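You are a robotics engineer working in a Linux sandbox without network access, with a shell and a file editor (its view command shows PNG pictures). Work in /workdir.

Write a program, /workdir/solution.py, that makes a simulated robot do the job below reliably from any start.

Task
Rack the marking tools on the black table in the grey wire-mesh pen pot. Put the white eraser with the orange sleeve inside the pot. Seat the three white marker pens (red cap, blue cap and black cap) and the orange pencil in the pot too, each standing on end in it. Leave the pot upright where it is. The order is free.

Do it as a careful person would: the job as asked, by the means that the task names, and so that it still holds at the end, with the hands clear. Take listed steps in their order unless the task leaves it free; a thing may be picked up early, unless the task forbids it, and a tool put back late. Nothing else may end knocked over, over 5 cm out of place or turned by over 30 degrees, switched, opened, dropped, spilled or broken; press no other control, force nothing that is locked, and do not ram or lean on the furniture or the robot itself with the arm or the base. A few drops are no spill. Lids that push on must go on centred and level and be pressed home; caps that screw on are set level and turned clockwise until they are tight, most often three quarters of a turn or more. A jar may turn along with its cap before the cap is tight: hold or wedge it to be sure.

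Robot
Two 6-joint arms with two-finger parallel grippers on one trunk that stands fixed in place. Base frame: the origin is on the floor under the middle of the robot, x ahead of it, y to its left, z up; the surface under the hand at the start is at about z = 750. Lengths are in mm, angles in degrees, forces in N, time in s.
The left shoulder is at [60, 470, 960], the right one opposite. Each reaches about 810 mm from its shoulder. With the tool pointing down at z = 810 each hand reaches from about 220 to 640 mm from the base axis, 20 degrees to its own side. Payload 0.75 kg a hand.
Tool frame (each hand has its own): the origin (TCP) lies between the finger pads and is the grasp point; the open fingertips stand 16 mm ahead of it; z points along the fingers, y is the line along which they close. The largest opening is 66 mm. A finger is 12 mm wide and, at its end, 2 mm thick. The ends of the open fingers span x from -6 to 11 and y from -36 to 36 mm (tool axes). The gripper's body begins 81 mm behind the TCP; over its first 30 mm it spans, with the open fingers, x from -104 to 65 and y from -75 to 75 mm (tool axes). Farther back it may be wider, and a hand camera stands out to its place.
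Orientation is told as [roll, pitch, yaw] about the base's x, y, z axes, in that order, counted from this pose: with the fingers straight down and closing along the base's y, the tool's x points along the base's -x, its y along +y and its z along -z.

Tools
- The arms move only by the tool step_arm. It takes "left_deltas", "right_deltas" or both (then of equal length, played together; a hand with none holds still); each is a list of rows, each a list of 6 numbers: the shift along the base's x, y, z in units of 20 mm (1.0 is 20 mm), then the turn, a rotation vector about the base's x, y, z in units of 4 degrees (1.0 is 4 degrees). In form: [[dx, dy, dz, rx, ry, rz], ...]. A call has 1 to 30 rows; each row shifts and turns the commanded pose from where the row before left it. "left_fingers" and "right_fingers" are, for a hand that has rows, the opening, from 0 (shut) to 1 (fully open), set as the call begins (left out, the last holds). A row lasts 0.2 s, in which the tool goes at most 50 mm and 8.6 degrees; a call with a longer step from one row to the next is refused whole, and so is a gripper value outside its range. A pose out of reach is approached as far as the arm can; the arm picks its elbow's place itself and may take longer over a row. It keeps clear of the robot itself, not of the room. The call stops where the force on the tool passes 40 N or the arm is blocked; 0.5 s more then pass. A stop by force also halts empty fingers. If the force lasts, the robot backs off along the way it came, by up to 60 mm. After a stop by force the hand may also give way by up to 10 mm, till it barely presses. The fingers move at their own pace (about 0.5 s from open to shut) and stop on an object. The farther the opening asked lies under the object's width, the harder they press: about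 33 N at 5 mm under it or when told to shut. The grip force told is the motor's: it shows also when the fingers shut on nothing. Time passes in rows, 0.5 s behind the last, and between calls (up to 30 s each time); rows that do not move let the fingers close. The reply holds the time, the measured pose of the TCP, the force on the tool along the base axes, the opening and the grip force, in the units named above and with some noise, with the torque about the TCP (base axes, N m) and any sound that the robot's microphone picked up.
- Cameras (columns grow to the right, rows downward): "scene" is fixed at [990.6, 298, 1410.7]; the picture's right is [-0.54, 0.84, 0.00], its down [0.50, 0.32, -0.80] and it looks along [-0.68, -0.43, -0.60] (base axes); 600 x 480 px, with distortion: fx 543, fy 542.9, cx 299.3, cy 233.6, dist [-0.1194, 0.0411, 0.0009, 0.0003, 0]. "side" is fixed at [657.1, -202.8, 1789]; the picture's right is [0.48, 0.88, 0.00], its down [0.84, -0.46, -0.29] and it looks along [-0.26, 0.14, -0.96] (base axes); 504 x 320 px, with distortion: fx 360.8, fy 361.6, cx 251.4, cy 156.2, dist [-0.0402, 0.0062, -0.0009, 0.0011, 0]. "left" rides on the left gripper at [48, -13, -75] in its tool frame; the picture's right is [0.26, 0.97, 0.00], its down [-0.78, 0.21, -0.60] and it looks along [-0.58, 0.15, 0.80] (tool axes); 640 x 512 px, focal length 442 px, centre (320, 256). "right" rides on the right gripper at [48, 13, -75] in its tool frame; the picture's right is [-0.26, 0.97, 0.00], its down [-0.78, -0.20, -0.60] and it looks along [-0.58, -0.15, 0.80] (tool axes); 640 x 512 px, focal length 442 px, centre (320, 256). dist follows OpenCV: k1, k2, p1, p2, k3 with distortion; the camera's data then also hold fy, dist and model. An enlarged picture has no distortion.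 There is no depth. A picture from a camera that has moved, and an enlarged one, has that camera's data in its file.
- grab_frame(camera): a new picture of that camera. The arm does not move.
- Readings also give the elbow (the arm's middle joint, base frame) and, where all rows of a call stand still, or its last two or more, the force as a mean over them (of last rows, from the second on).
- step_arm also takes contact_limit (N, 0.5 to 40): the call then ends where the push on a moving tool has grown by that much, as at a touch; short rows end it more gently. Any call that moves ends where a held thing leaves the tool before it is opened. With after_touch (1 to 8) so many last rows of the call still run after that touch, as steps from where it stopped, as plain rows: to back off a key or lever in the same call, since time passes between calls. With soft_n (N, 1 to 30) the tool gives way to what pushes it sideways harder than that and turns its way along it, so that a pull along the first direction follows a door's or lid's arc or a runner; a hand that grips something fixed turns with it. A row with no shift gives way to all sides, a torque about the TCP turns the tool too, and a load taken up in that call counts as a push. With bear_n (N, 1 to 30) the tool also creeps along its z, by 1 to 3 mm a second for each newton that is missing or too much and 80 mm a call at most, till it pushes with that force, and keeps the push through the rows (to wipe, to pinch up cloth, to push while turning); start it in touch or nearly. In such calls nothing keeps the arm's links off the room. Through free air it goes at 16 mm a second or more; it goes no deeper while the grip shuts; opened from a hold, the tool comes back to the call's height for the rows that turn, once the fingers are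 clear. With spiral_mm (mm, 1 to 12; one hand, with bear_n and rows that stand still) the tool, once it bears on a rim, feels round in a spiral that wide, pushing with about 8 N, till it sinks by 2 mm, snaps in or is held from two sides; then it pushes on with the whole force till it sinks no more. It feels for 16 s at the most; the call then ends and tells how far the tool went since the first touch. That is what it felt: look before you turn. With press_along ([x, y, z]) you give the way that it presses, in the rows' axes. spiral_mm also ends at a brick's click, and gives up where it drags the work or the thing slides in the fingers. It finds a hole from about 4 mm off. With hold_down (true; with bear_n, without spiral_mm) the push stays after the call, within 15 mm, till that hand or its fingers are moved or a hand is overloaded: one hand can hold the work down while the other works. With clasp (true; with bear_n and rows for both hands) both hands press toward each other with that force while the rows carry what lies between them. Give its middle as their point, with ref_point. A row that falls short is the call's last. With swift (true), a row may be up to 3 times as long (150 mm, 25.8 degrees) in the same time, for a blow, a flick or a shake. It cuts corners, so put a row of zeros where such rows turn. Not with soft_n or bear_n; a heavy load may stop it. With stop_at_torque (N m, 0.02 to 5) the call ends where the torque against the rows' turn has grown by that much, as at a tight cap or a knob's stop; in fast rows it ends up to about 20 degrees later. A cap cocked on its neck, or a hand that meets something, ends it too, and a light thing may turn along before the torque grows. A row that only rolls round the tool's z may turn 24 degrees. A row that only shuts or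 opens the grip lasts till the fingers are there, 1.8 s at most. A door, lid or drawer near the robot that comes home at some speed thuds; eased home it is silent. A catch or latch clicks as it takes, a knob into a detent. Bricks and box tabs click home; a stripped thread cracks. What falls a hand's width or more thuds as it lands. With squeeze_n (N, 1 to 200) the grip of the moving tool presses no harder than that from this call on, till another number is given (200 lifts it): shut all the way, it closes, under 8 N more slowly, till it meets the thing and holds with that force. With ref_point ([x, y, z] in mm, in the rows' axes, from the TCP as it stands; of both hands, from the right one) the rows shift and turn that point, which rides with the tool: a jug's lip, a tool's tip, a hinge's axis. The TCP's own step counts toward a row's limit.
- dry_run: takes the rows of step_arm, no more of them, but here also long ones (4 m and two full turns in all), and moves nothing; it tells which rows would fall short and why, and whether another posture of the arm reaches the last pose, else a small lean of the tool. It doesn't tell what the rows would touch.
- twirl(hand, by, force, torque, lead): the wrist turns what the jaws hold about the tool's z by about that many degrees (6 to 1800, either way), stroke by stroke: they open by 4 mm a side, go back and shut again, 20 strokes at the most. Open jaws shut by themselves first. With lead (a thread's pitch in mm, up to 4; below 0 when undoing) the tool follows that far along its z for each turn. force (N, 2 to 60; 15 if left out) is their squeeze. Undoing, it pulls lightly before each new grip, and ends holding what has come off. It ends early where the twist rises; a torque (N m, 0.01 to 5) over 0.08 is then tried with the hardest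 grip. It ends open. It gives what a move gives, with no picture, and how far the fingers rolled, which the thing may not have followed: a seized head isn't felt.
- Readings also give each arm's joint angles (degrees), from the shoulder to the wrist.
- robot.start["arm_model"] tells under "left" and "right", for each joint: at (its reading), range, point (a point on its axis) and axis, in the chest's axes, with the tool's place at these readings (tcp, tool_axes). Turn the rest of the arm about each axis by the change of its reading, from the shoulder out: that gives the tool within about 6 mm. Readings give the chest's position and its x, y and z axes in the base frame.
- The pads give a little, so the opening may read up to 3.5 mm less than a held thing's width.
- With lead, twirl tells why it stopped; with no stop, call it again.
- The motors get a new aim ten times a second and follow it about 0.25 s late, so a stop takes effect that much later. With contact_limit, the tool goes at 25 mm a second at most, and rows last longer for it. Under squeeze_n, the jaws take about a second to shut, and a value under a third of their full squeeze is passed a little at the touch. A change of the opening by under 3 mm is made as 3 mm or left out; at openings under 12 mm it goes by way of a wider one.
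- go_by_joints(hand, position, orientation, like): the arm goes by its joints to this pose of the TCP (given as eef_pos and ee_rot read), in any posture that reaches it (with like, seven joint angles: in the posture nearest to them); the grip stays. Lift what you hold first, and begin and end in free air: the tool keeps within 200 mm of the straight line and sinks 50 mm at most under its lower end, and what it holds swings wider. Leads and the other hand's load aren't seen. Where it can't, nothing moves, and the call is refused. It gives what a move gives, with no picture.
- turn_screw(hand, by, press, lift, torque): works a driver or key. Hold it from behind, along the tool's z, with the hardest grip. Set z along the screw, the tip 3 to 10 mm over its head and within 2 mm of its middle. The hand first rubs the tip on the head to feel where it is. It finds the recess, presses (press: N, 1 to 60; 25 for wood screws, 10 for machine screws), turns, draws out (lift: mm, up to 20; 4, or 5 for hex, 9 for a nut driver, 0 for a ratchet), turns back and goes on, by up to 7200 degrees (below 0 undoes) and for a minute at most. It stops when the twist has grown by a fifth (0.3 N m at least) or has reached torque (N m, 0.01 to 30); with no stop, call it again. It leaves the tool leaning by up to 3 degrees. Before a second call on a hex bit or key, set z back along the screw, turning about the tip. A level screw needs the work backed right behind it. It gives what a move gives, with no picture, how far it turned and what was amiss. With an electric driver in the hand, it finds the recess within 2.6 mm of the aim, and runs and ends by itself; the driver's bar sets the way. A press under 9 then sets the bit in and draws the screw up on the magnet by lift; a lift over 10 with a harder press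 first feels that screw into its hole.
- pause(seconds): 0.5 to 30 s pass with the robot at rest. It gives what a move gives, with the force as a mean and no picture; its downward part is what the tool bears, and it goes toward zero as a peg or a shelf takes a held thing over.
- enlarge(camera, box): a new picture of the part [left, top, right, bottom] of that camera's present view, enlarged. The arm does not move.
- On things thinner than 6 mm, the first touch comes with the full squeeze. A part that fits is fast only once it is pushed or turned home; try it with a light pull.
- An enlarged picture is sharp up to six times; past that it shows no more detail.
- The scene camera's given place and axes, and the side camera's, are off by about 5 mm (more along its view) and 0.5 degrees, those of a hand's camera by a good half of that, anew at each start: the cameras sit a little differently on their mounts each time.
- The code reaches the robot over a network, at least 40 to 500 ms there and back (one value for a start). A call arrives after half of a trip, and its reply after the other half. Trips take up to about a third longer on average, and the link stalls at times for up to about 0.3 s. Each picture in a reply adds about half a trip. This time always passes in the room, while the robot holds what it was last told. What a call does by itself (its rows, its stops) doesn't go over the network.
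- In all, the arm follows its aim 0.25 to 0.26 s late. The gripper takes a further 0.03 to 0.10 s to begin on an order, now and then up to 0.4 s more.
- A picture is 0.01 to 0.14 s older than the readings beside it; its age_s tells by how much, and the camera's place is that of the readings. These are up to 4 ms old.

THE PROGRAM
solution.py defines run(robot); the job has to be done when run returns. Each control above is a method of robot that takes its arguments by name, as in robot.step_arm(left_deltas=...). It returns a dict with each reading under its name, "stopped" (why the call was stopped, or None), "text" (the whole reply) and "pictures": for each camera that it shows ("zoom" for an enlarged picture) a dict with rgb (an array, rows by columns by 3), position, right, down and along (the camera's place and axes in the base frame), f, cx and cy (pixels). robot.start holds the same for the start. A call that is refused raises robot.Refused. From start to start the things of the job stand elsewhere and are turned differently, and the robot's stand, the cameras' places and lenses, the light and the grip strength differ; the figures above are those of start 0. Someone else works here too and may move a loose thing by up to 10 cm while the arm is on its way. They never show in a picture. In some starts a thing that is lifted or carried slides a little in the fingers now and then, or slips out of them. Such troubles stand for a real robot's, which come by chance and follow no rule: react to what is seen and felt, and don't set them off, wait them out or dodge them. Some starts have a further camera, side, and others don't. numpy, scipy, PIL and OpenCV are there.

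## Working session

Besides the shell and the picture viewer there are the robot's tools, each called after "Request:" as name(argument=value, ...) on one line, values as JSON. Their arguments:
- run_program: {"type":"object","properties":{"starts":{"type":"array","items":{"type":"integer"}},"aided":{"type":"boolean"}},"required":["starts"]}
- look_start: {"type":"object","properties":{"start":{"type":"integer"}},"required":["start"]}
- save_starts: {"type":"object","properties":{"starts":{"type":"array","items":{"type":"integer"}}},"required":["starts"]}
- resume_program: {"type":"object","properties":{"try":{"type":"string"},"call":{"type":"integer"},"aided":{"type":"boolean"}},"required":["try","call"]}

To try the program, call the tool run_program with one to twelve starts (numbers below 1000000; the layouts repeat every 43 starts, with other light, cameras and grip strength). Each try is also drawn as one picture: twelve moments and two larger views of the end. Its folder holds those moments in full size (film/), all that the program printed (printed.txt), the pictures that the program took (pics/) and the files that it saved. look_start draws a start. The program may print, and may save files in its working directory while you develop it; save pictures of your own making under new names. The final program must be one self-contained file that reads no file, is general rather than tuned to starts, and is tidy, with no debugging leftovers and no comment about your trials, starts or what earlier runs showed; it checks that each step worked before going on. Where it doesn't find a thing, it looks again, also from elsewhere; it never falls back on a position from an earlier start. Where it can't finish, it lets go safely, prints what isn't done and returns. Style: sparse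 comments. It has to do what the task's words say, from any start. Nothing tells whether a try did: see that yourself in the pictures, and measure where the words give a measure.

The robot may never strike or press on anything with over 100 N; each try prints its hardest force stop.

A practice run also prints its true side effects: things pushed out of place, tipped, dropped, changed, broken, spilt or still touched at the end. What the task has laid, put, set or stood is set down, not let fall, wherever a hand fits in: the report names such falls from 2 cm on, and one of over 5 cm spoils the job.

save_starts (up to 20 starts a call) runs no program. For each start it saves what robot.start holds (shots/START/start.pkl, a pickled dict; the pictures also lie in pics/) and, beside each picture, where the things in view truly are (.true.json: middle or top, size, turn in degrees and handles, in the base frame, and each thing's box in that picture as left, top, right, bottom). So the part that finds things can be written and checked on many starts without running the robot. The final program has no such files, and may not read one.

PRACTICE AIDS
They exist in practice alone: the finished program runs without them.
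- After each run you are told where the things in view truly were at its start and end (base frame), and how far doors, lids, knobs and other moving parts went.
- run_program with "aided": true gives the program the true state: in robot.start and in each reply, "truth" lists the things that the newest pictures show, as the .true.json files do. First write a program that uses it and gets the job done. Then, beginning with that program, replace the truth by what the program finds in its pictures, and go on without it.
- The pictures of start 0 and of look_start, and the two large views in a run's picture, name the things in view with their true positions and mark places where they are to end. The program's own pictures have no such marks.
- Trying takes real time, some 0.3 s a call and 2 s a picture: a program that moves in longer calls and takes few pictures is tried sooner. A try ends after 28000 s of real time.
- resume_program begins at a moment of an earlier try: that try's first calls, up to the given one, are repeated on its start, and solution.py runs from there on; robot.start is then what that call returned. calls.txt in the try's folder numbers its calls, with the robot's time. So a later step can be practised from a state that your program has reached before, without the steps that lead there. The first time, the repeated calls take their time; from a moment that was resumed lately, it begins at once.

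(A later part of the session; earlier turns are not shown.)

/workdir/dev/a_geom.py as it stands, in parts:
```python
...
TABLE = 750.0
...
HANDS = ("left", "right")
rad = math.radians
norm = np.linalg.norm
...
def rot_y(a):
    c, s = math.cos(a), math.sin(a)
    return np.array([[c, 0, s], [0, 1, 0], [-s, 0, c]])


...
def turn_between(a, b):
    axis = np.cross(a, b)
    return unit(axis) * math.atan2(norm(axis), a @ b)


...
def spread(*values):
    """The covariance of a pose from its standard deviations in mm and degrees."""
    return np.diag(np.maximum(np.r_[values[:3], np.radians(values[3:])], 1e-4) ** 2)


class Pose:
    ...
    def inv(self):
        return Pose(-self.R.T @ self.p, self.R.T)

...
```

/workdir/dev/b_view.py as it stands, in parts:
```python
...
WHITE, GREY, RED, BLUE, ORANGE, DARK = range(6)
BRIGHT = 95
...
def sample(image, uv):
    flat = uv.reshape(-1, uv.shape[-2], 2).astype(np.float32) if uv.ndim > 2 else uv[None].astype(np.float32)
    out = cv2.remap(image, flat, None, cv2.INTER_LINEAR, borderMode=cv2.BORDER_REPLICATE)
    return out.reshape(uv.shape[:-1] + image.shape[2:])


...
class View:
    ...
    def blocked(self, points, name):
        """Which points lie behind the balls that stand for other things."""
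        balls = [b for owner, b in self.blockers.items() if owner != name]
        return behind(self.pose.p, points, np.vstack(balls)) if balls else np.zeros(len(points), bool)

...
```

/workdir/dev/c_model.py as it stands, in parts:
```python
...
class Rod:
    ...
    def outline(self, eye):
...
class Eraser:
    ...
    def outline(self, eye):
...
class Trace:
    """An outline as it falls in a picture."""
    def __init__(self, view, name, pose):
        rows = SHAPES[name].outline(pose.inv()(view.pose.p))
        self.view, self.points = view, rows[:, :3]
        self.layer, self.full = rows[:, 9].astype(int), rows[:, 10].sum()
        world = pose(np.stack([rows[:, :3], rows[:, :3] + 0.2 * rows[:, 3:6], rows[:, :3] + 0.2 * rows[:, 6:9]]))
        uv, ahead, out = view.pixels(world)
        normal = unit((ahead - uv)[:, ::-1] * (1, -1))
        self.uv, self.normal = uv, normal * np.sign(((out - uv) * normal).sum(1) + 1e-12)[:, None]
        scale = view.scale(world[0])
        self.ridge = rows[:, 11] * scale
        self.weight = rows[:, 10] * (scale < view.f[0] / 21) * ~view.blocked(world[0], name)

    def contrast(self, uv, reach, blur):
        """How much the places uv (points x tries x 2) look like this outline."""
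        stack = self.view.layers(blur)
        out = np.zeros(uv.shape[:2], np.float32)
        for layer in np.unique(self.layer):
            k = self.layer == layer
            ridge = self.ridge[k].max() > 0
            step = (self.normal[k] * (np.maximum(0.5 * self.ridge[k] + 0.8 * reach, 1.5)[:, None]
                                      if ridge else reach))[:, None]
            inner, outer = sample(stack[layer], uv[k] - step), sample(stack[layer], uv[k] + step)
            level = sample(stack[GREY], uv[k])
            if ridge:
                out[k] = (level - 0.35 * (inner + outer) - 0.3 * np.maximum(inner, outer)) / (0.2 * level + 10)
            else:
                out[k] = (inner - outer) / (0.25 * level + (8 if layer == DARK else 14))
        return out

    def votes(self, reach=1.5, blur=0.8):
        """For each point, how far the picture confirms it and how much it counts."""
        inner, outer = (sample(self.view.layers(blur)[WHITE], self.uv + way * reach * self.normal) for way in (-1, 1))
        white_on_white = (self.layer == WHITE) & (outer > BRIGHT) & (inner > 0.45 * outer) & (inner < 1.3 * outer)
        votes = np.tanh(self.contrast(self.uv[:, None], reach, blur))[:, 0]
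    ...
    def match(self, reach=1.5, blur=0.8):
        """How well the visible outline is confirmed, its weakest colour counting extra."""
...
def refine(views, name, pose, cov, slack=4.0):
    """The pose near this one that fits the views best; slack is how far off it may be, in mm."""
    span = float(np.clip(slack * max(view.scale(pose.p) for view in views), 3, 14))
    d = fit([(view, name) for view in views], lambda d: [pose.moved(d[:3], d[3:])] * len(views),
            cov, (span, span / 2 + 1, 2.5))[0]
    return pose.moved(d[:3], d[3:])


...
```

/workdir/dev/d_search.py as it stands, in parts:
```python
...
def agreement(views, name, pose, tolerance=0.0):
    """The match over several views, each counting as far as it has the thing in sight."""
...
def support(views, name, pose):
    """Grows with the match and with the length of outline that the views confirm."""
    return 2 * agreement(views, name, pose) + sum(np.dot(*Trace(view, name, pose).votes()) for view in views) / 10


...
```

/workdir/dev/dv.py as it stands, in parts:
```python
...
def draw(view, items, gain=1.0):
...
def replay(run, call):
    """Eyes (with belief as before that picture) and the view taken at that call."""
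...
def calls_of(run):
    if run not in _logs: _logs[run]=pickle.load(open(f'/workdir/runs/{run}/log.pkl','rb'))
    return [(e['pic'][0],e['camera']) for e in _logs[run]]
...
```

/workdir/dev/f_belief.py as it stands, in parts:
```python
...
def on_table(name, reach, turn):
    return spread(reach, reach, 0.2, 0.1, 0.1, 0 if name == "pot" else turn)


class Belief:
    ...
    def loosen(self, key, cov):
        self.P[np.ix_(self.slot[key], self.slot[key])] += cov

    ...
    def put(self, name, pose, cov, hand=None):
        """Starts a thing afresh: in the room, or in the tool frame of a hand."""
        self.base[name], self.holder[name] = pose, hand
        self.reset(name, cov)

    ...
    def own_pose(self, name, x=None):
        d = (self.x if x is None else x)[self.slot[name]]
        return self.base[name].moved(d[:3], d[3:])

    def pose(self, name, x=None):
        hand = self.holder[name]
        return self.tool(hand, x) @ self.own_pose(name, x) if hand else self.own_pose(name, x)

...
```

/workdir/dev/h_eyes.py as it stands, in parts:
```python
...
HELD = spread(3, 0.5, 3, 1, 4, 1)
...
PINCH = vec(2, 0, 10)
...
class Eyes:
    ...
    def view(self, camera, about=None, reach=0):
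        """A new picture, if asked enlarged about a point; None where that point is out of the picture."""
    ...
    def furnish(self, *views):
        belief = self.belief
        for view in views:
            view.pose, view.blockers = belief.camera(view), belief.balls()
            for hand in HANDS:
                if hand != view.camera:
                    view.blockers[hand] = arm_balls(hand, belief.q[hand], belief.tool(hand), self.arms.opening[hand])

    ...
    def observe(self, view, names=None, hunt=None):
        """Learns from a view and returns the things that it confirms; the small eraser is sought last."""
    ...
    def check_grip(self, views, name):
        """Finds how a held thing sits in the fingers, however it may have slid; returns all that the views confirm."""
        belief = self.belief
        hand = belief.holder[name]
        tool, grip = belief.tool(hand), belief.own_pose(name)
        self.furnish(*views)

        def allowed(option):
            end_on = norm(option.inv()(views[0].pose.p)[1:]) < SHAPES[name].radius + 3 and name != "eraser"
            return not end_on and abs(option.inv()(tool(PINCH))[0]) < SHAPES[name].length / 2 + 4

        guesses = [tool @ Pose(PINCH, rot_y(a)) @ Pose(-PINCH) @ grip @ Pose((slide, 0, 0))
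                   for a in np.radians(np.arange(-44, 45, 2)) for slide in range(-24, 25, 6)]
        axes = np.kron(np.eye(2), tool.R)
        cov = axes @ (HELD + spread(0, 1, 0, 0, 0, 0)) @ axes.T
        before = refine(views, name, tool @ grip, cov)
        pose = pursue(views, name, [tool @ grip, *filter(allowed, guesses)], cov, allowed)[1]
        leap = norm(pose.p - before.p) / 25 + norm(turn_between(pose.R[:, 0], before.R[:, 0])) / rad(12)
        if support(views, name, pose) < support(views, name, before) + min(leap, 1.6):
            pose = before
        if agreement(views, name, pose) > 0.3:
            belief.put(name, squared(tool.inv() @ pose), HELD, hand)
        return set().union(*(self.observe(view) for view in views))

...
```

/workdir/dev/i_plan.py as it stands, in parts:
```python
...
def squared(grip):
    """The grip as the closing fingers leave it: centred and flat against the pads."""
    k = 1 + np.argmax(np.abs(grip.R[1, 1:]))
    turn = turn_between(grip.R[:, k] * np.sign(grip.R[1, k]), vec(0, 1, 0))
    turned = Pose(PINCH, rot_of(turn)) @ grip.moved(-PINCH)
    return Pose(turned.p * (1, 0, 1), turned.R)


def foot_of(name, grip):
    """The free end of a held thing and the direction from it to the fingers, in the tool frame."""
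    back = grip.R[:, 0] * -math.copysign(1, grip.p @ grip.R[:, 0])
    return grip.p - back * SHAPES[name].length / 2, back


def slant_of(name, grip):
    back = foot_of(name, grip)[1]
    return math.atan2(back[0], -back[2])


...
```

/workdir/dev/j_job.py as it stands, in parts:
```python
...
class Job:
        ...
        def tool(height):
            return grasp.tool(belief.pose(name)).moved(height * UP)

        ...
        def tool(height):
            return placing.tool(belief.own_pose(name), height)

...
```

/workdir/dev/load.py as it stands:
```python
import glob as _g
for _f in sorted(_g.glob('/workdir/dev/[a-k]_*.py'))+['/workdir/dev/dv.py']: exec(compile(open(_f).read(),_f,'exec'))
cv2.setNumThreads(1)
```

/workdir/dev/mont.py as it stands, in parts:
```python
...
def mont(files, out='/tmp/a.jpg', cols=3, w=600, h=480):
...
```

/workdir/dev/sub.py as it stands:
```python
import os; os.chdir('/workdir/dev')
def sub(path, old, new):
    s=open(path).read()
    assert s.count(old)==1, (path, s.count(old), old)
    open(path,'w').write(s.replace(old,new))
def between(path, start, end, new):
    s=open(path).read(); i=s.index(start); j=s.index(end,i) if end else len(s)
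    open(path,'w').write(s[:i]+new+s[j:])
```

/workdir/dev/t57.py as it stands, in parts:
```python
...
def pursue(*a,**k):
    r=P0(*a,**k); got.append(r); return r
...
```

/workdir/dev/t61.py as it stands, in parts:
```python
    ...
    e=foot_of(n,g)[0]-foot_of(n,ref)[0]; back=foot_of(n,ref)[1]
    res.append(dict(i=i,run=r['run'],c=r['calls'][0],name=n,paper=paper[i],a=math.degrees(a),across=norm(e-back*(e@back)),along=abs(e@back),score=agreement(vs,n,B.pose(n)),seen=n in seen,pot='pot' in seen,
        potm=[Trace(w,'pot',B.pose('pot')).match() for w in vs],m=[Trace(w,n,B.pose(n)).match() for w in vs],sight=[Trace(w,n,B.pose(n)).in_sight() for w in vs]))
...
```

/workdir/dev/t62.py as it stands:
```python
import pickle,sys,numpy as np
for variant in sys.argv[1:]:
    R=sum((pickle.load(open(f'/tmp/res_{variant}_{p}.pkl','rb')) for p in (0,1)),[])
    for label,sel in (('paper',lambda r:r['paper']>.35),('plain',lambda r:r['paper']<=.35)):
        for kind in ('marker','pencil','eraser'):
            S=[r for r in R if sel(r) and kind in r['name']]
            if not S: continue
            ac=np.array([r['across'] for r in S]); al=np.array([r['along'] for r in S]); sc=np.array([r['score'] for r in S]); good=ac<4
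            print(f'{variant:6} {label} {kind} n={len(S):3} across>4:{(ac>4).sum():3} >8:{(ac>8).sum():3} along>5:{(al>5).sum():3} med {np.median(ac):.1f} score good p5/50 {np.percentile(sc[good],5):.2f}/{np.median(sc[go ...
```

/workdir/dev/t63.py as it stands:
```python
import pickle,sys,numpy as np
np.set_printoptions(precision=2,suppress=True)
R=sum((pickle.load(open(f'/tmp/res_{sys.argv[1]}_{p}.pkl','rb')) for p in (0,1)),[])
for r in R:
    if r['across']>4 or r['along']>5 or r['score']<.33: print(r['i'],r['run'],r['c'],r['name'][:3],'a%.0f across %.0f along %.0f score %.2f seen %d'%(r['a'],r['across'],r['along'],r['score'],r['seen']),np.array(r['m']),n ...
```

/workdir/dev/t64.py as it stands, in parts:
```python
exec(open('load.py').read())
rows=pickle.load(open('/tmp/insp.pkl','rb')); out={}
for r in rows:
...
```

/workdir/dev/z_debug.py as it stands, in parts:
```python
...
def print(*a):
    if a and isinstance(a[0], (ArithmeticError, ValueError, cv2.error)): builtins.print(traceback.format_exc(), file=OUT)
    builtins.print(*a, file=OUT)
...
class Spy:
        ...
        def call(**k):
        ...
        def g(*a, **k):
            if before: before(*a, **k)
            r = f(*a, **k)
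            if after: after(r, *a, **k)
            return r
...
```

```bash
cd /workdir/dev && cat > t65.py <<'EOF'
# t65.py variant run call... : check_grip replayed, overlay on the views
exec(open('load.py').read())
if os.path.exists(f'v_{sys.argv[1]}.py'): exec(open(f'v_{sys.argv[1]}.py').read())
run=sys.argv[2]; cs=dict(calls_of(run)); ims=[]
for c in map(int,sys.argv[3:]):
    E,v=replay(run,c); vs=[v]
    for k in (1,2):
        if cs.get(c+k) in ('scene','side'): vs.append(replay(run,c+k)[1])
        else: break
    B=E.belief; n=[k for k,h in B.holder.items() if h][0]; g=B.own_pose(n); B.loosen('pot',on_table('pot',.7,0))
    seen=E.check_grip(vs,n); E.furnish(*vs)
    print(c,'slant %.0f -> %.0f'%tuple(math.degrees(slant_of(n,x)) for x in (g,B.own_pose(n))),'foot',foot_of(n,B.own_pose(n))[0],'score %.2f'%agreement(vs,n,B.pose(n)),[round(float(Trace(w,n,B.pose(n)).match()),2) for w in vs],'pot',[round(float(Trace(w,'pot',B.pose('pot')).match()),2) for w in vs],seen)
    ims.append(cv2.resize(draw(vs[1],[(k,B.pose(k)) for k in (n,'pot')]),(480,480)))
mont(ims,w=480,h=480)
EOF
python3 t65.py a1 029_start887459 184 193 206 219 228 234 238 244 252;  python3 t65.py a2 029_start887459 184 193 206 219 228 234 238 244 252
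```

```text
184 slant 50 -> 49 foot [-90.7  -0.3  89.1] score 0.54 [0.47, 0.64, 0.26] pot [0.41, 0.48, 0.0] {'pot', 'blue marker'}
193 slant 49 -> 45 foot [-84.4  -0.1  95.9] score 0.52 [0.44, 0.63, 0.23] pot [0.55, 0.48, 0.0] {'pot', 'blue marker'}
206 slant 48 -> 45 foot [-84.8  -0.3  95.7] score 0.52 [0.41, 0.65, 0.23] pot [0.56, 0.47, 0.0] {'pot', 'blue marker'}
219 slant 46 -> 36 foot [-72.5   0.  109. ] score 0.38 [-0.01, 0.69, 0.12] pot [0.57, 0.52, -0.0] {'pot', 'blue marker'}
228 slant 46 -> 37 foot [-72.5  -0.  109.2] score 0.43 [0.03, 0.78, 0.14] pot [0.5, 0.45, 0.0] {'pot', 'blue marker'}
234 slant 27 -> 26 foot [-41.5  -0.3 102.4] score 0.30 [0.33, 0.01, 0.71] pot [0.45, 0.51, -0.0] {'pot', 'blue marker'}
238 slant 26 -> 36 foot [-73.   0. 109.] score 0.49 [0.08, 0.8, 0.0] pot [0.5, 0.41, 0.12] {'pot', 'pencil', 'blue marker'}
244 slant 26 -> 30 foot [-50.8   1.8  99.3] score 0.12 [0.01, 0.18, 0.06] pot [0.72, 0.51, 0.58] {'pot', 'blue marker'}
252 slant 26 -> 40 foot [-78.9   0.6 104.7] score 0.43 [0.13, 0.73, 0.31] pot [0.73, 0.5, 0.62] {'pot', 'blue marker'}
184 slant 50 -> 49 foot [-90.7  -0.3  89.2] score 0.57 [0.55, 0.64, 0.26] pot [0.47, 0.48, 0.0] {'blue marker', 'pot'}
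193 slant 49 -> 45 foot [-84.5  -0.3  95.8] score 0.52 [0.46, 0.61, 0.23] pot [0.62, 0.48, 0.0] {'blue marker', 'pot'}
206 slant 48 -> 45 foot [-84.9  -0.4  95.6] score 0.66 [0.73, 0.65, 0.23] pot [0.56, 0.47, 0.0] {'blue marker', 'pot'}
219 slant 46 -> 37 foot [-72.5  -0.3 108.3] score 0.57 [0.56, 0.62, 0.18] pot [0.6, 0.52, -0.0] {'blue marker', 'pot'}
228 slant 46 -> 37 foot [-72.9  -0.4 108.7] score 0.64 [0.56, 0.77, 0.15] pot [0.49, 0.45, 0.0] {'blue marker', 'pot'}
234 slant 27 -> 37 foot [-72.7  -0.1 108.3] score 0.54 [0.52, 0.6, 0.23] pot [0.57, 0.51, -0.0] {'blue marker', 'pot'}
238 slant 26 -> 37 foot [-73.5   0.1 109.1] score 0.63 [0.56, 0.69, 0.0] pot [0.53, 0.42, 0.13] {'pencil', 'blue marker', 'pot'}
244 slant 26 -> 30 foot [-50.8   1.8  99.6] score 0.12 [0.02, 0.18, 0.09] pot [0.72, 0.51, 0.58] {'blue marker', 'pot'}
252 slant 26 -> 40 foot [-79.    0.6 104.8] score 0.46 [0.2, 0.73, 0.31] pot [0.74, 0.5, 0.62] {'blue marker', 'pot'}
```

```bash
cd /workdir/dev && cat > t66.py <<'EOF'
# t66.py variant i... : one artificial-slide case drawn (green = result, red = reference)
exec(open('load.py').read())
if os.path.exists(f'v_{sys.argv[1]}.py'): exec(open(f'v_{sys.argv[1]}.py').read())
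rows=pickle.load(open('/tmp/insp.pkl','rb'))
rows=[r for r in rows if r['over'] and r['run']!='029_start887459' and r['err']<3.5 and (r['err']>=0 or r['run']>'029')]
ims=[]
for i in map(int,sys.argv[2:]):
    r=rows[i]; rng=np.random.default_rng(i); n=r['name']; ref=Pose(*r['ref'])
    E,v=replay(r['run'],r['calls'][0]); vs=[v]+[replay(r['run'],c)[1] for c in r['calls'][1:]]; B=E.belief; h=B.holder[n]
    a=rad(rng.uniform(3,18))*rng.choice([-1,1]) if i%4 else 0; s=rng.uniform(-6,6) if i%4 else 0
    B.put(n,Pose(PINCH,rot_y(a))@Pose(-PINCH)@ref@Pose((s,0,0)),HELD/9,h)
    E.check_grip(vs,n); E.furnish(*vs)
    print(i,'ref slant %.0f'%math.degrees(slant_of(n,ref)),[round(float(Trace(w,n,B.tool(h)@ref).match()),2) for w in vs],'got %.0f'%math.degrees(slant_of(n,B.own_pose(n))),[round(float(Trace(w,n,B.pose(n)).match()),2) for w in vs])
    for w in vs[:2]:
        im=cv2.resize(draw(w,[(n,B.tool(h)@ref,(0,0,255)),(n,B.pose(n))]),(480,420)); cv2.putText(im,str(i),(4,20),0,.7,(0,255,255),2); ims.append(im)
mont(ims,cols=4,w=480,h=420)
EOF
cat mont.py; python3 t66.py a2 48 57 69 399 441 465 177 405
```

```text
import sys, glob, cv2, numpy as np, os
def mont(files, out='/tmp/a.jpg', cols=3, w=600, h=480):
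    ims=[]
    for f in files:
        i=cv2.imread(f) if isinstance(f,str) else f
        i=cv2.resize(i,(w,h),interpolation=cv2.INTER_AREA)
        if isinstance(f,str): cv2.putText(i,os.path.basename(f)[:-4],(4,16),0,0.55,(0,255,255),1)
        ims.append(i)
    while len(ims)%cols: ims.append(np.zeros((h,w,3),np.uint8))
    cv2.imwrite(out,np.vstack([np.hstack(ims[j:j+cols]) for j in range(0,len(ims),cols)]),[1,90])
if __name__=='__main__':
    mont(sys.argv[3:],cols=int(sys.argv[1]),w=int(sys.argv[2]),h=int(int(sys.argv[2])*0.8))
48 ref slant 59 [0.33, 0.0] got 24 [0.51, 0.05]
57 ref slant 59 [0.55, 0.51] got 20 [0.17, 0.0]
69 ref slant 58 [0.24, 0.2] got 47 [-0.05, 0.01]
399 ref slant 43 [0.52, 0.22] got 54 [0.23, 0.17]
441 ref slant 42 [0.09, 0.13] got 48 [0.16, 0.03]
465 ref slant 49 [0.65, 0.9, 0.3] got 50 [0.58, 0.77, 0.35]
177 ref slant 68 [0.52, 0.88] got 67 [0.68, 0.89]
405 ref slant 54 [0.15, 0.69] got 61 [-0.03, 0.81]
```

View /tmp/a.jpg

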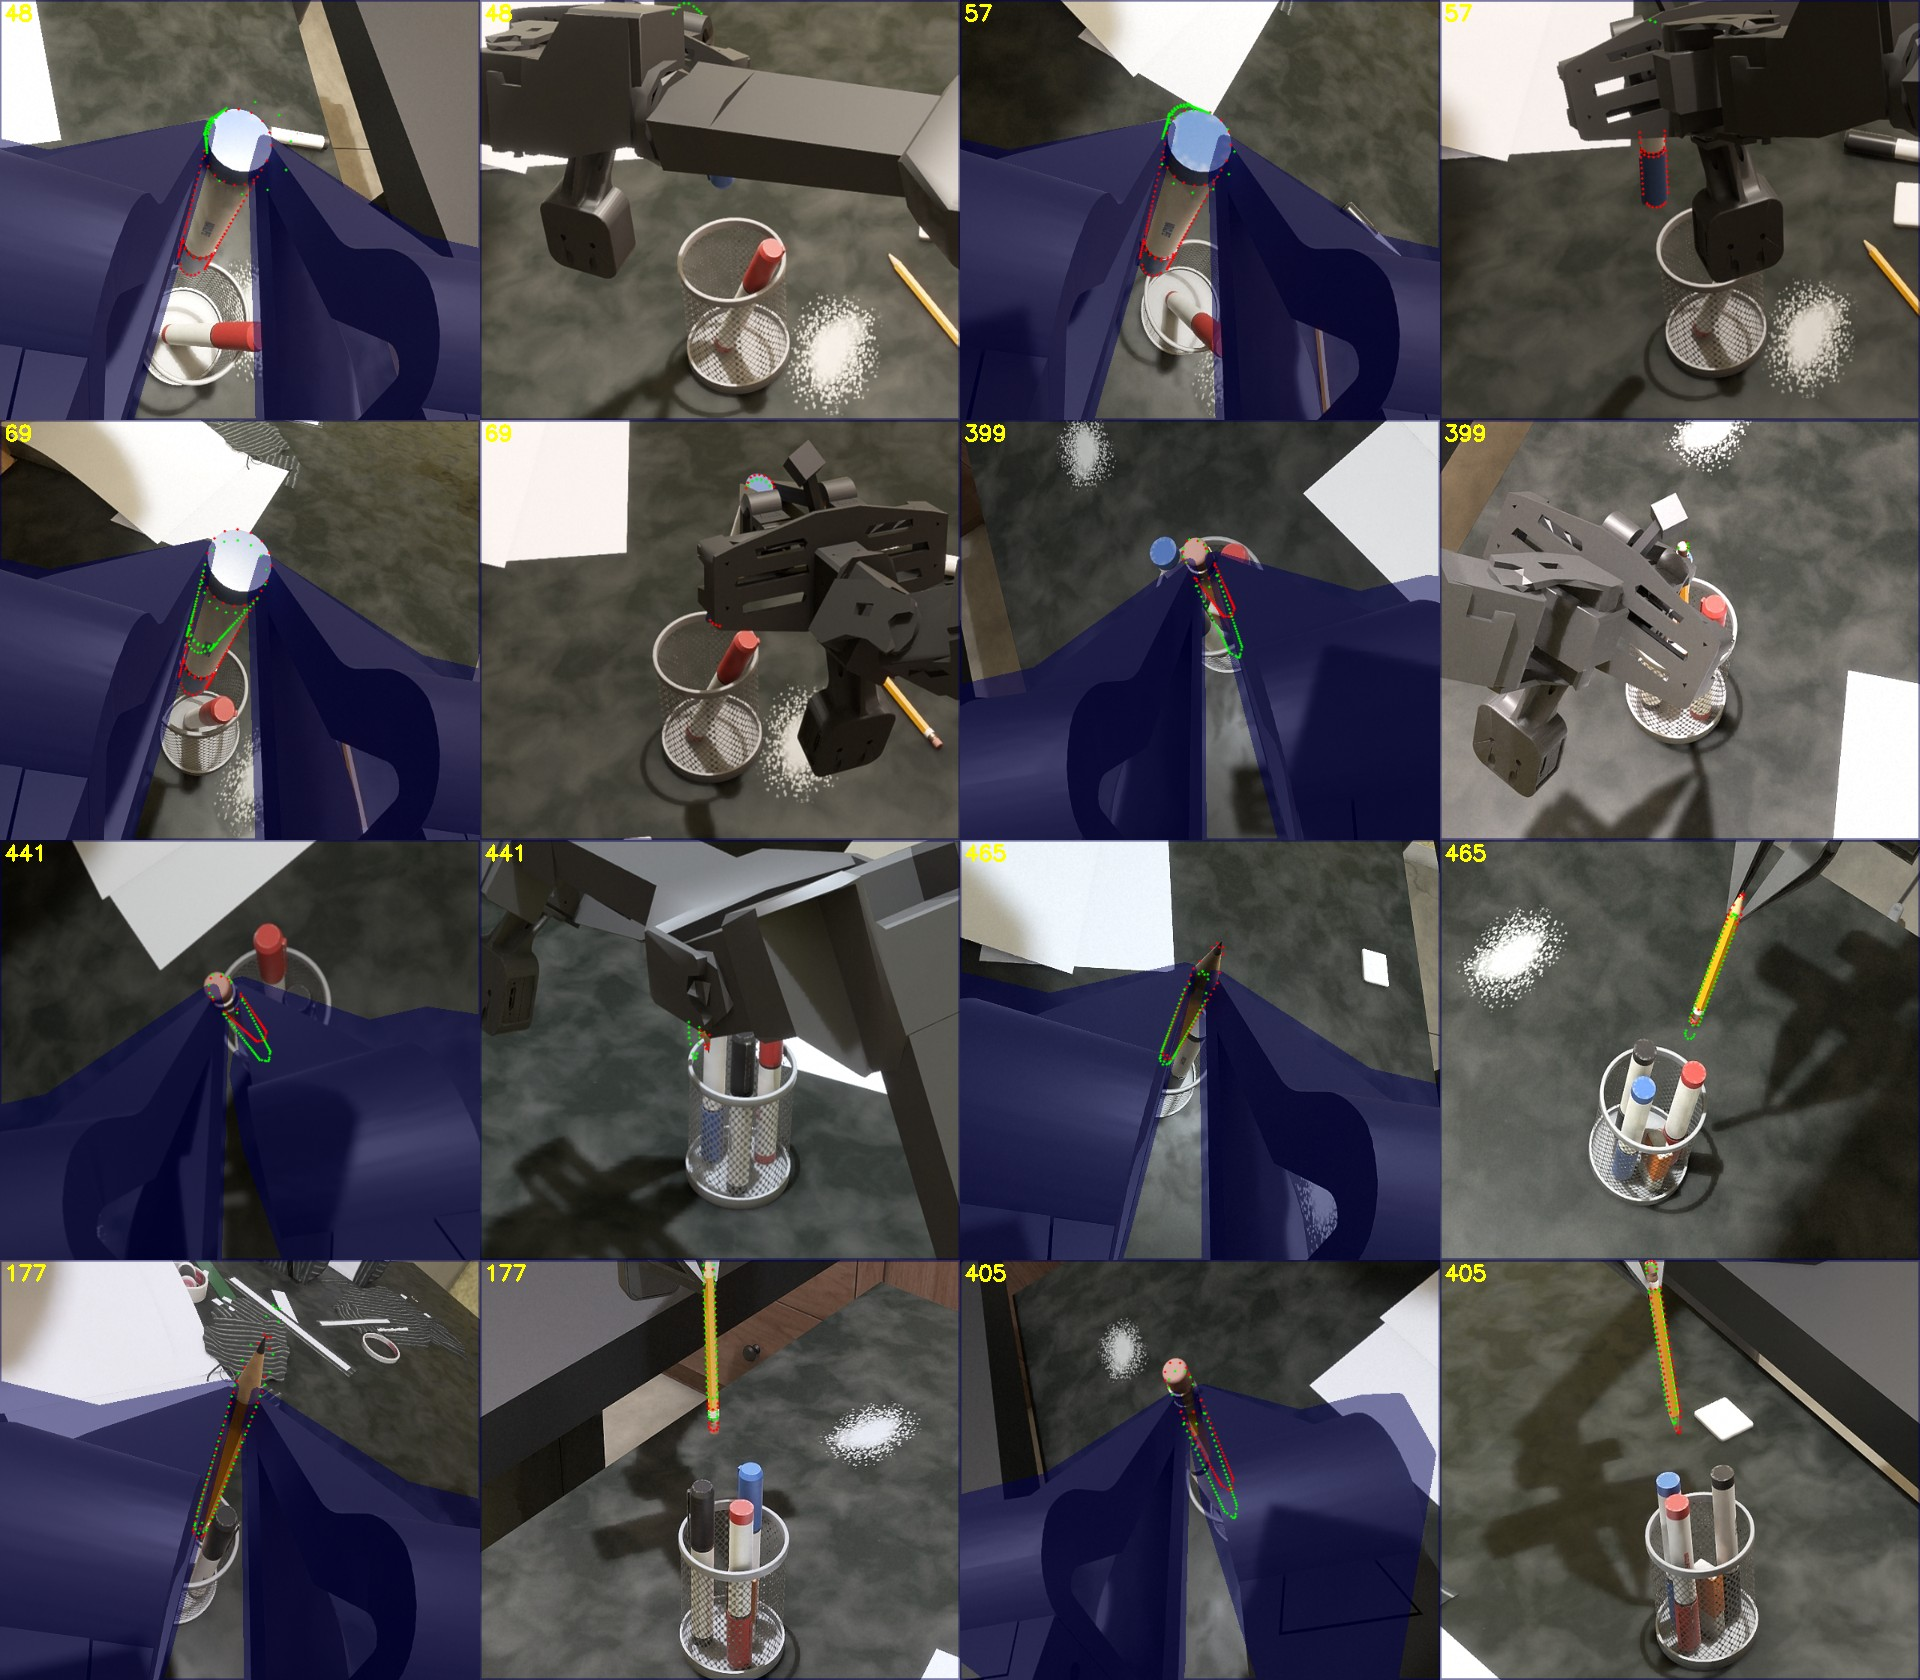

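```bash
cd /workdir/dev && python3 - <<'EOF'
from sub import *
sub('c_model.py','''        self.weight = rows[:, 10] * (scale < view.f[0] / 21) * ~view.blocked(world[0], name)
''','''        self.weight = rows[:, 10] * (scale < view.f[0] / 21) * ~view.blocked(world[0], name)
        self.raised = pose.p[2] > TABLE + 35
        if self.raised:
            self.weight *= np.minimum(15 * norm(ahead - uv, axis=1), 1)
''')
sub('c_model.py','''                out[k] = (inner - outer) / (0.25 * level + (8 if layer == DARK else 14))
''','''                out[k] = (inner - outer) / (0.25 * level + (8 if layer == DARK else 14))
            if self.raised or ridge and self.view.camera not in HANDS:
                ground = np.minimum(*(sample(stack[WHITE], uv[k] + far * step) for far in (1, 2.5)))
                own = sample(stack[WHITE], uv[k] if ridge else uv[k] - step)
                shaded = (ground > BRIGHT) & (own > 0.22 * ground if layer in (WHITE, GREY) else out[k] > 0.1)
                out[k] = np.where(shaded, np.maximum(out[k], (ground - own) / (0.25 * level + 14)), out[k])
''')
sub('c_model.py','''"""How much the places uv (points x tries x 2) look like this outline."""''','''"""How much the places uv (points x tries x 2) look like this outline, lit or in shade before a bright ground."""''')
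between('h_eyes.py','''        guesses = [tool @ Pose(PINCH, rot_y(a))''','''        return set().union(*(self.observe(view) for view in views))''','''        def guesses(turns, slides):
            options = [tool @ Pose(PINCH, rot_y(rad(turn))) @ Pose(-PINCH) @ grip @ Pose((slide, 0, 0))
                       for turn in turns for slide in slides]
            return [tool @ grip, *filter(allowed, options)]

        def merit(option):
            leap = norm(option.p - before.p) / 25 + norm(turn_between(option.R[:, 0], before.R[:, 0])) / rad(12)
            return support(views, name, option) - min(leap, 0.8 + 0.25 * leap)

        axes = np.kron(np.eye(2), tool.R)
        cov = axes @ (HELD + spread(0, 1, 0, 0, 0, 0)) @ axes.T
        before = refine(views, name, tool @ grip, cov)
        near, far = guesses(range(-14, 15, 2), range(-6, 7, 3)), guesses(range(-44, 45, 2), range(-24, 25, 6))
        pose = max([before] + [pursue(views, name, options, cov, allowed)[1] for options in (near, far)], key=merit)
        belief.put(name, squared(tool.inv() @ pose) if agreement(views, name, pose) > 0.3 else grip, HELD, hand)
''')
EOF
sed -n '/def check_grip/,/def see_pot/p' h_eyes.py
python3 - <<'EOF'
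from sub import *
sub('/workdir/dev/t61.py',"    res.append(dict(","""    k=B.slot[n]; rr=foot_of(n,g)[0]-g.p; J=np.c_[np.eye(3),np.cross(np.eye(3),rr).T]; C=J@B.P[np.ix_(k,k)]@J.T; d=np.cross(back,(0,1,0))
    res.append(dict(sd=math.sqrt(d@C@d),sda=math.sqrt(back@C@back),""")
sub('/workdir/dev/t63.py',"print(r['i'],","print('sd %.1f/%.1f'%(r['sd'],r['sda']),r['i'],")
EOF
echo "for k in ('marker','pencil','eraser'): print(k,np.percentile([r['sd'] for r in R if k in r['name']],[10,25,50,75,90,95]))" >> t63.py
v=b1; (python3 t61.py $v 0 & python3 t61.py $v 1; wait); python3 t62.py $v; python3 t63.py $v;  python3 t65.py b1 029_start887459 184 193 206 219 228 234 238 244 252
```

```text
    def check_grip(self, views, name):
        """Finds how a held thing sits in the fingers, however it may have slid; returns all that the views confirm."""
        belief = self.belief
        hand = belief.holder[name]
        tool, grip = belief.tool(hand), belief.own_pose(name)
        self.furnish(*views)

        def allowed(option):
            end_on = norm(option.inv()(views[0].pose.p)[1:]) < SHAPES[name].radius + 3 and name != "eraser"
            return not end_on and abs(option.inv()(tool(PINCH))[0]) < SHAPES[name].length / 2 + 4

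        def guesses(turns, slides):
            options = [tool @ Pose(PINCH, rot_y(rad(turn))) @ Pose(-PINCH) @ grip @ Pose((slide, 0, 0))
                       for turn in turns for slide in slides]
            return [tool @ grip, *filter(allowed, options)]

        def merit(option):
            leap = norm(option.p - before.p) / 25 + norm(turn_between(option.R[:, 0], before.R[:, 0])) / rad(12)
            return support(views, name, option) - min(leap, 0.8 + 0.25 * leap)

        axes = np.kron(np.eye(2), tool.R)
        cov = axes @ (HELD + spread(0, 1, 0, 0, 0, 0)) @ axes.T
        before = refine(views, name, tool @ grip, cov)
        near, far = guesses(range(-14, 15, 2), range(-6, 7, 3)), guesses(range(-44, 45, 2), range(-24, 25, 6))
        pose = max([before] + [pursue(views, name, options, cov, allowed)[1] for options in (near, far)], key=merit)
        belief.put(name, squared(tool.inv() @ pose) if agreement(views, name, pose) > 0.3 else grip, HELD, hand)
        return set().union(*(self.observe(view) for view in views))

    def see_pot(self, views):
b1     paper marker n= 26 across>4:  0 >8:  0 along>5:  0 med 0.3 score good p5/50 0.45/0.61 bad [] pot unseen 0 potm 0.54
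b1     paper pencil n= 14 across>4:  2 >8:  2 along>5:  0 med 0.6 score good p5/50 0.53/0.70 bad [0.08 0.62] pot unseen 1 potm 0.63
b1     paper eraser n= 12 across>4:  0 >8:  0 along>5:  0 med 0.5 score good p5/50 0.59/0.66 bad [] pot unseen 0 potm 0.46
b1     plain marker n=103 across>4:  1 >8:  1 along>5:  0 med 0.2 score good p5/50 0.40/0.63 bad [-0.04] pot unseen 2 potm 0.54
b1     plain pencil n= 39 across>4:  2 >8:  2 along>5:  0 med 0.2 score good p5/50 0.47/0.76 bad [0.58 0.64] pot unseen 0 potm 0.61
b1     plain eraser n= 16 across>4:  0 >8:  0 along>5:  0 med 0.2 score good p5/50 0.56/0.67 bad [] pot unseen 0 potm 0.43
sd 5.5/3.1 69 023_start228257 834 blu a12 across 26 along 1 score -0.04 seen 0 [-0.05  0.01] [0.52 0.06]
sd 4.2/2.3 117 023_start910596 302 pen a-16 across 23 along 1 score 0.58 seen 1 [0.13 0.7 ] [0.16 1.  ]
sd 3.1/1.8 405 028_start831932 271 pen a-16 across 16 along 0 score 0.64 seen 1 [0.09 0.76] [0.13 1.  ]
sd 2.5/1.4 17 023_start168357 329 pen a-16 across 19 along 4 score 0.62 seen 1 [0.03 0.78] [0.16 0.89]
sd 5.6/3.0 48 023_start228257 672 blu a0 across 0 along 0 score 0.28 seen 0 [0.28 0.  ] [0.58 0.  ]
sd 5.4/3.0 441 028_start986307 257 pen a-6 across 12 along 1 score 0.08 seen 0 [0.16 0.03] [0.11 0.23]
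marker [0.52 0.59 0.65 0.8  0.98 1.3 ]
pencil [0.96 1.07 1.2  1.99 2.8  4.65]
eraser [0.52 0.54 0.61 0.69 0.82 0.86]
184 slant 50 -> 49 foot [-90.6  -0.3  89.2] score 0.54 [0.47, 0.64, 0.26] pot [0.41, 0.45, 0.0] {'pot', 'blue marker'}
193 slant 49 -> 45 foot [-84.5  -0.3  95.8] score 0.52 [0.45, 0.6, 0.23] pot [0.56, 0.48, 0.0] {'pot', 'blue marker'}
206 slant 48 -> 45 foot [-85.   -0.4  95.5] score 0.55 [0.49, 0.63, 0.2] pot [0.55, 0.47, 0.0] {'pot', 'blue marker'}
219 slant 46 -> 36 foot [-72.5   0.1 109. ] score 0.40 [0.01, 0.69, 0.12] pot [0.56, 0.52, -0.0] {'pot', 'blue marker'}
228 slant 46 -> 37 foot [-72.5  -0.  109.2] score 0.45 [0.09, 0.74, 0.14] pot [0.5, 0.45, 0.0] {'pot', 'blue marker'}
234 slant 27 -> 36 foot [-72.5   0.1 108.9] score 0.43 [0.1, 0.67, 0.11] pot [0.52, 0.51, -0.0] {'pot', 'blue marker'}
238 slant 26 -> 36 foot [-72.9  -0.  109. ] score 0.49 [0.02, 0.79, 0.0] pot [0.5, 0.41, 0.12] {'pot', 'pencil', 'blue marker'}
244 slant 26 -> 36 foot [-71.   1. 114.] score 0.45 [0.08, 0.8, 0.08] pot [0.72, 0.55, 0.58] {'pot', 'blue marker'}
252 slant 26 -> 40 foot [-79.    0.6 104.8] score 0.46 [0.19, 0.73, 0.31] pot [0.74, 0.5, 0.62] {'pot', 'blue marker'}
```

```bash
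cd /workdir/dev && cat > t67.py <<'EOF'
import re,glob,numpy as np
rows=[]
for f in sorted(glob.glob('/workdir/runs/02[2-9]_start*/dbg.txt')):
    run=f.split('/')[-2]; on=False; cur=[]
    for l in open(f):
        if l.startswith('====='): name=l[6:9]
        if l.startswith('lower '): on=True; cur=[]; goal=l.split()[1]; continue
        if not on: continue
        m=re.match(r'\[(\d+)\] go \[.*\] miss ([\d.]+) off \[([^\]]*)\] w [\d.]+ F \[(.*)\]',l)
        if m: cur.append((run,int(m[1]),name,goal,len(cur),float(m[2]),float(m[3].split()[2]),float(m[4].split(',')[2])))
        if ' grip ' in l: rows+=[c+('ok',) for c in cur[:-1]]; on=False
        elif 'RECOVER' in l: rows+=[c+('REC',) for c in cur]; on=False
print(len(rows),np.percentile([r[5] for r in rows],[50,90,99]),np.percentile([r[7] for r in rows],[50,90,99]))
for r in rows:
    if r[5]>2.6 or r[7]>12: print(*r)
EOF
python3 t67.py
```

```text
2395 [1.1   1.8   7.124] [4.8 6.2 7.1]
023_start228257 93 era stand 2 4.2 4.2 10.6 ok
023_start228257 137 era stand 0 6.4 2.4 2.8 REC
023_start228257 152 era stand 0 7.0 2.2 -8.5 REC
023_start228257 170 era stand 0 9.7 -1.4 0.0 REC
023_start228257 188 era stand 0 7.8 3.1 -6.4 REC
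023_start228257 206 era stand 0 9.0 -4.7 0.3 REC
023_start228257 225 era stand 0 4.4 -6.9 -6.6 ok
023_start228257 230 era stand 1 6.0 -9.5 -1.0 ok
023_start228257 235 era stand 2 5.3 -8.8 1.5 ok
023_start228257 274 era stand 0 9.9 3.8 -9.1 REC
023_start228257 287 era stand 0 3.8 1.4 -8.6 REC
023_start228257 292 era stand 1 4.0 1.5 -4.2 REC
023_start228257 297 era stand 2 6.6 1.5 -9.6 REC
023_start228257 308 era stand 0 14.2 8.4 -12.1 REC
023_start228257 319 era stand 0 14.4 7.1 4.1 REC
023_start228257 378 red pot 0 6.8 -10.8 -2.1 REC
023_start228257 391 red pot 0 7.5 -12.2 -1.6 REC
023_start228257 406 red pot 0 10.1 0.4 -3.7 REC
023_start228257 419 red pot 0 4.1 1.5 -5.5 REC
023_start228257 424 red pot 1 4.9 3.0 -6.4 REC
023_start228257 430 red pot 2 4.5 4.2 -6.2 REC
023_start228257 435 red pot 3 5.3 6.6 -6.1 REC
023_start228257 441 red pot 4 6.3 6.4 -9.1 REC
023_start228257 452 red pot 0 5.5 8.2 0.1 REC
023_start228257 457 red pot 1 3.8 4.7 -4.9 REC
023_start228257 462 red pot 2 5.0 7.0 -4.4 REC
023_start228257 466 red pot 3 6.4 8.2 -5.7 REC
023_start228257 479 red pot 0 6.3 1.7 2.8 REC
023_start228257 492 red pot 0 5.9 4.0 -5.2 REC
023_start228257 496 red pot 1 5.0 6.9 -2.5 REC
023_start228257 502 red pot 2 3.8 5.1 -5.9 REC
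023_start228257 507 red pot 3 6.2 7.7 -5.5 REC
023_start228257 520 red pot 0 9.6 6.6 -6.7 REC
023_start228257 533 red pot 0 6.9 0.6 2.2 REC
023_start228257 546 red pot 0 10.6 0.2 -8.4 REC
023_start228257 561 red pot 0 3.7 -4.3 2.0 ok
023_start228257 566 red pot 1 3.9 -5.6 2.3 ok
023_start228257 572 red pot 2 3.0 -1.4 -8.1 ok
023_start228257 577 red pot 3 4.4 0.7 1.4 ok
023_start228257 583 red pot 4 4.2 0.7 -7.5 ok
023_start228257 626 blu lay 0 4.0 1.0 -0.9 ok
023_start228257 665 blu pot 0 11.1 -7.8 -3.4 REC
023_start228257 678 blu pot 0 8.3 -13.1 -7.6 REC
023_start228257 691 blu pot 0 8.0 -13.1 -5.6 REC
023_start228257 705 blu pot 0 8.4 -3.0 0.7 REC
023_start228257 720 blu pot 0 8.8 2.1 -5.3 REC
023_start228257 733 blu pot 0 12.3 1.6 0.1 REC
023_start228257 756 blu pot 0 9.5 3.9 -8.5 REC
023_start228257 771 blu pot 0 7.9 4.3 1.9 REC
023_start228257 784 blu pot 0 13.9 7.2 0.6 REC
023_start228257 797 blu pot 0 3.4 3.2 -1.1 REC
023_start228257 802 blu pot 1 4.5 3.4 -1.3 REC
023_start228257 808 blu pot 2 6.0 1.7 -3.6 REC
023_start228257 822 blu pot 0 5.5 -3.1 -4.3 REC
023_start228257 827 blu pot 1 6.4 -7.0 -1.5 REC
023_start228257 839 blu pot 0 11.9 7.1 -2.0 REC
023_start228257 852 blu pot 0 18.8 9.1 -3.2 REC
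023_start228257 867 blu lay 0 8.1 0.1 1.9 REC
023_start228257 881 blu lay 0 7.1 -2.0 -6.5 REC
026_start987684 235 blu pot 0 3.0 -1.3 -4.3 ok
027_start525937 196 blu pot 3 12.4 14.9 18.7 REC
029_start887459 202 blu pot 3 8.7 11.4 13.0 REC
029_start887459 250 blu pot 1 5.9 5.3 15.1 REC
```

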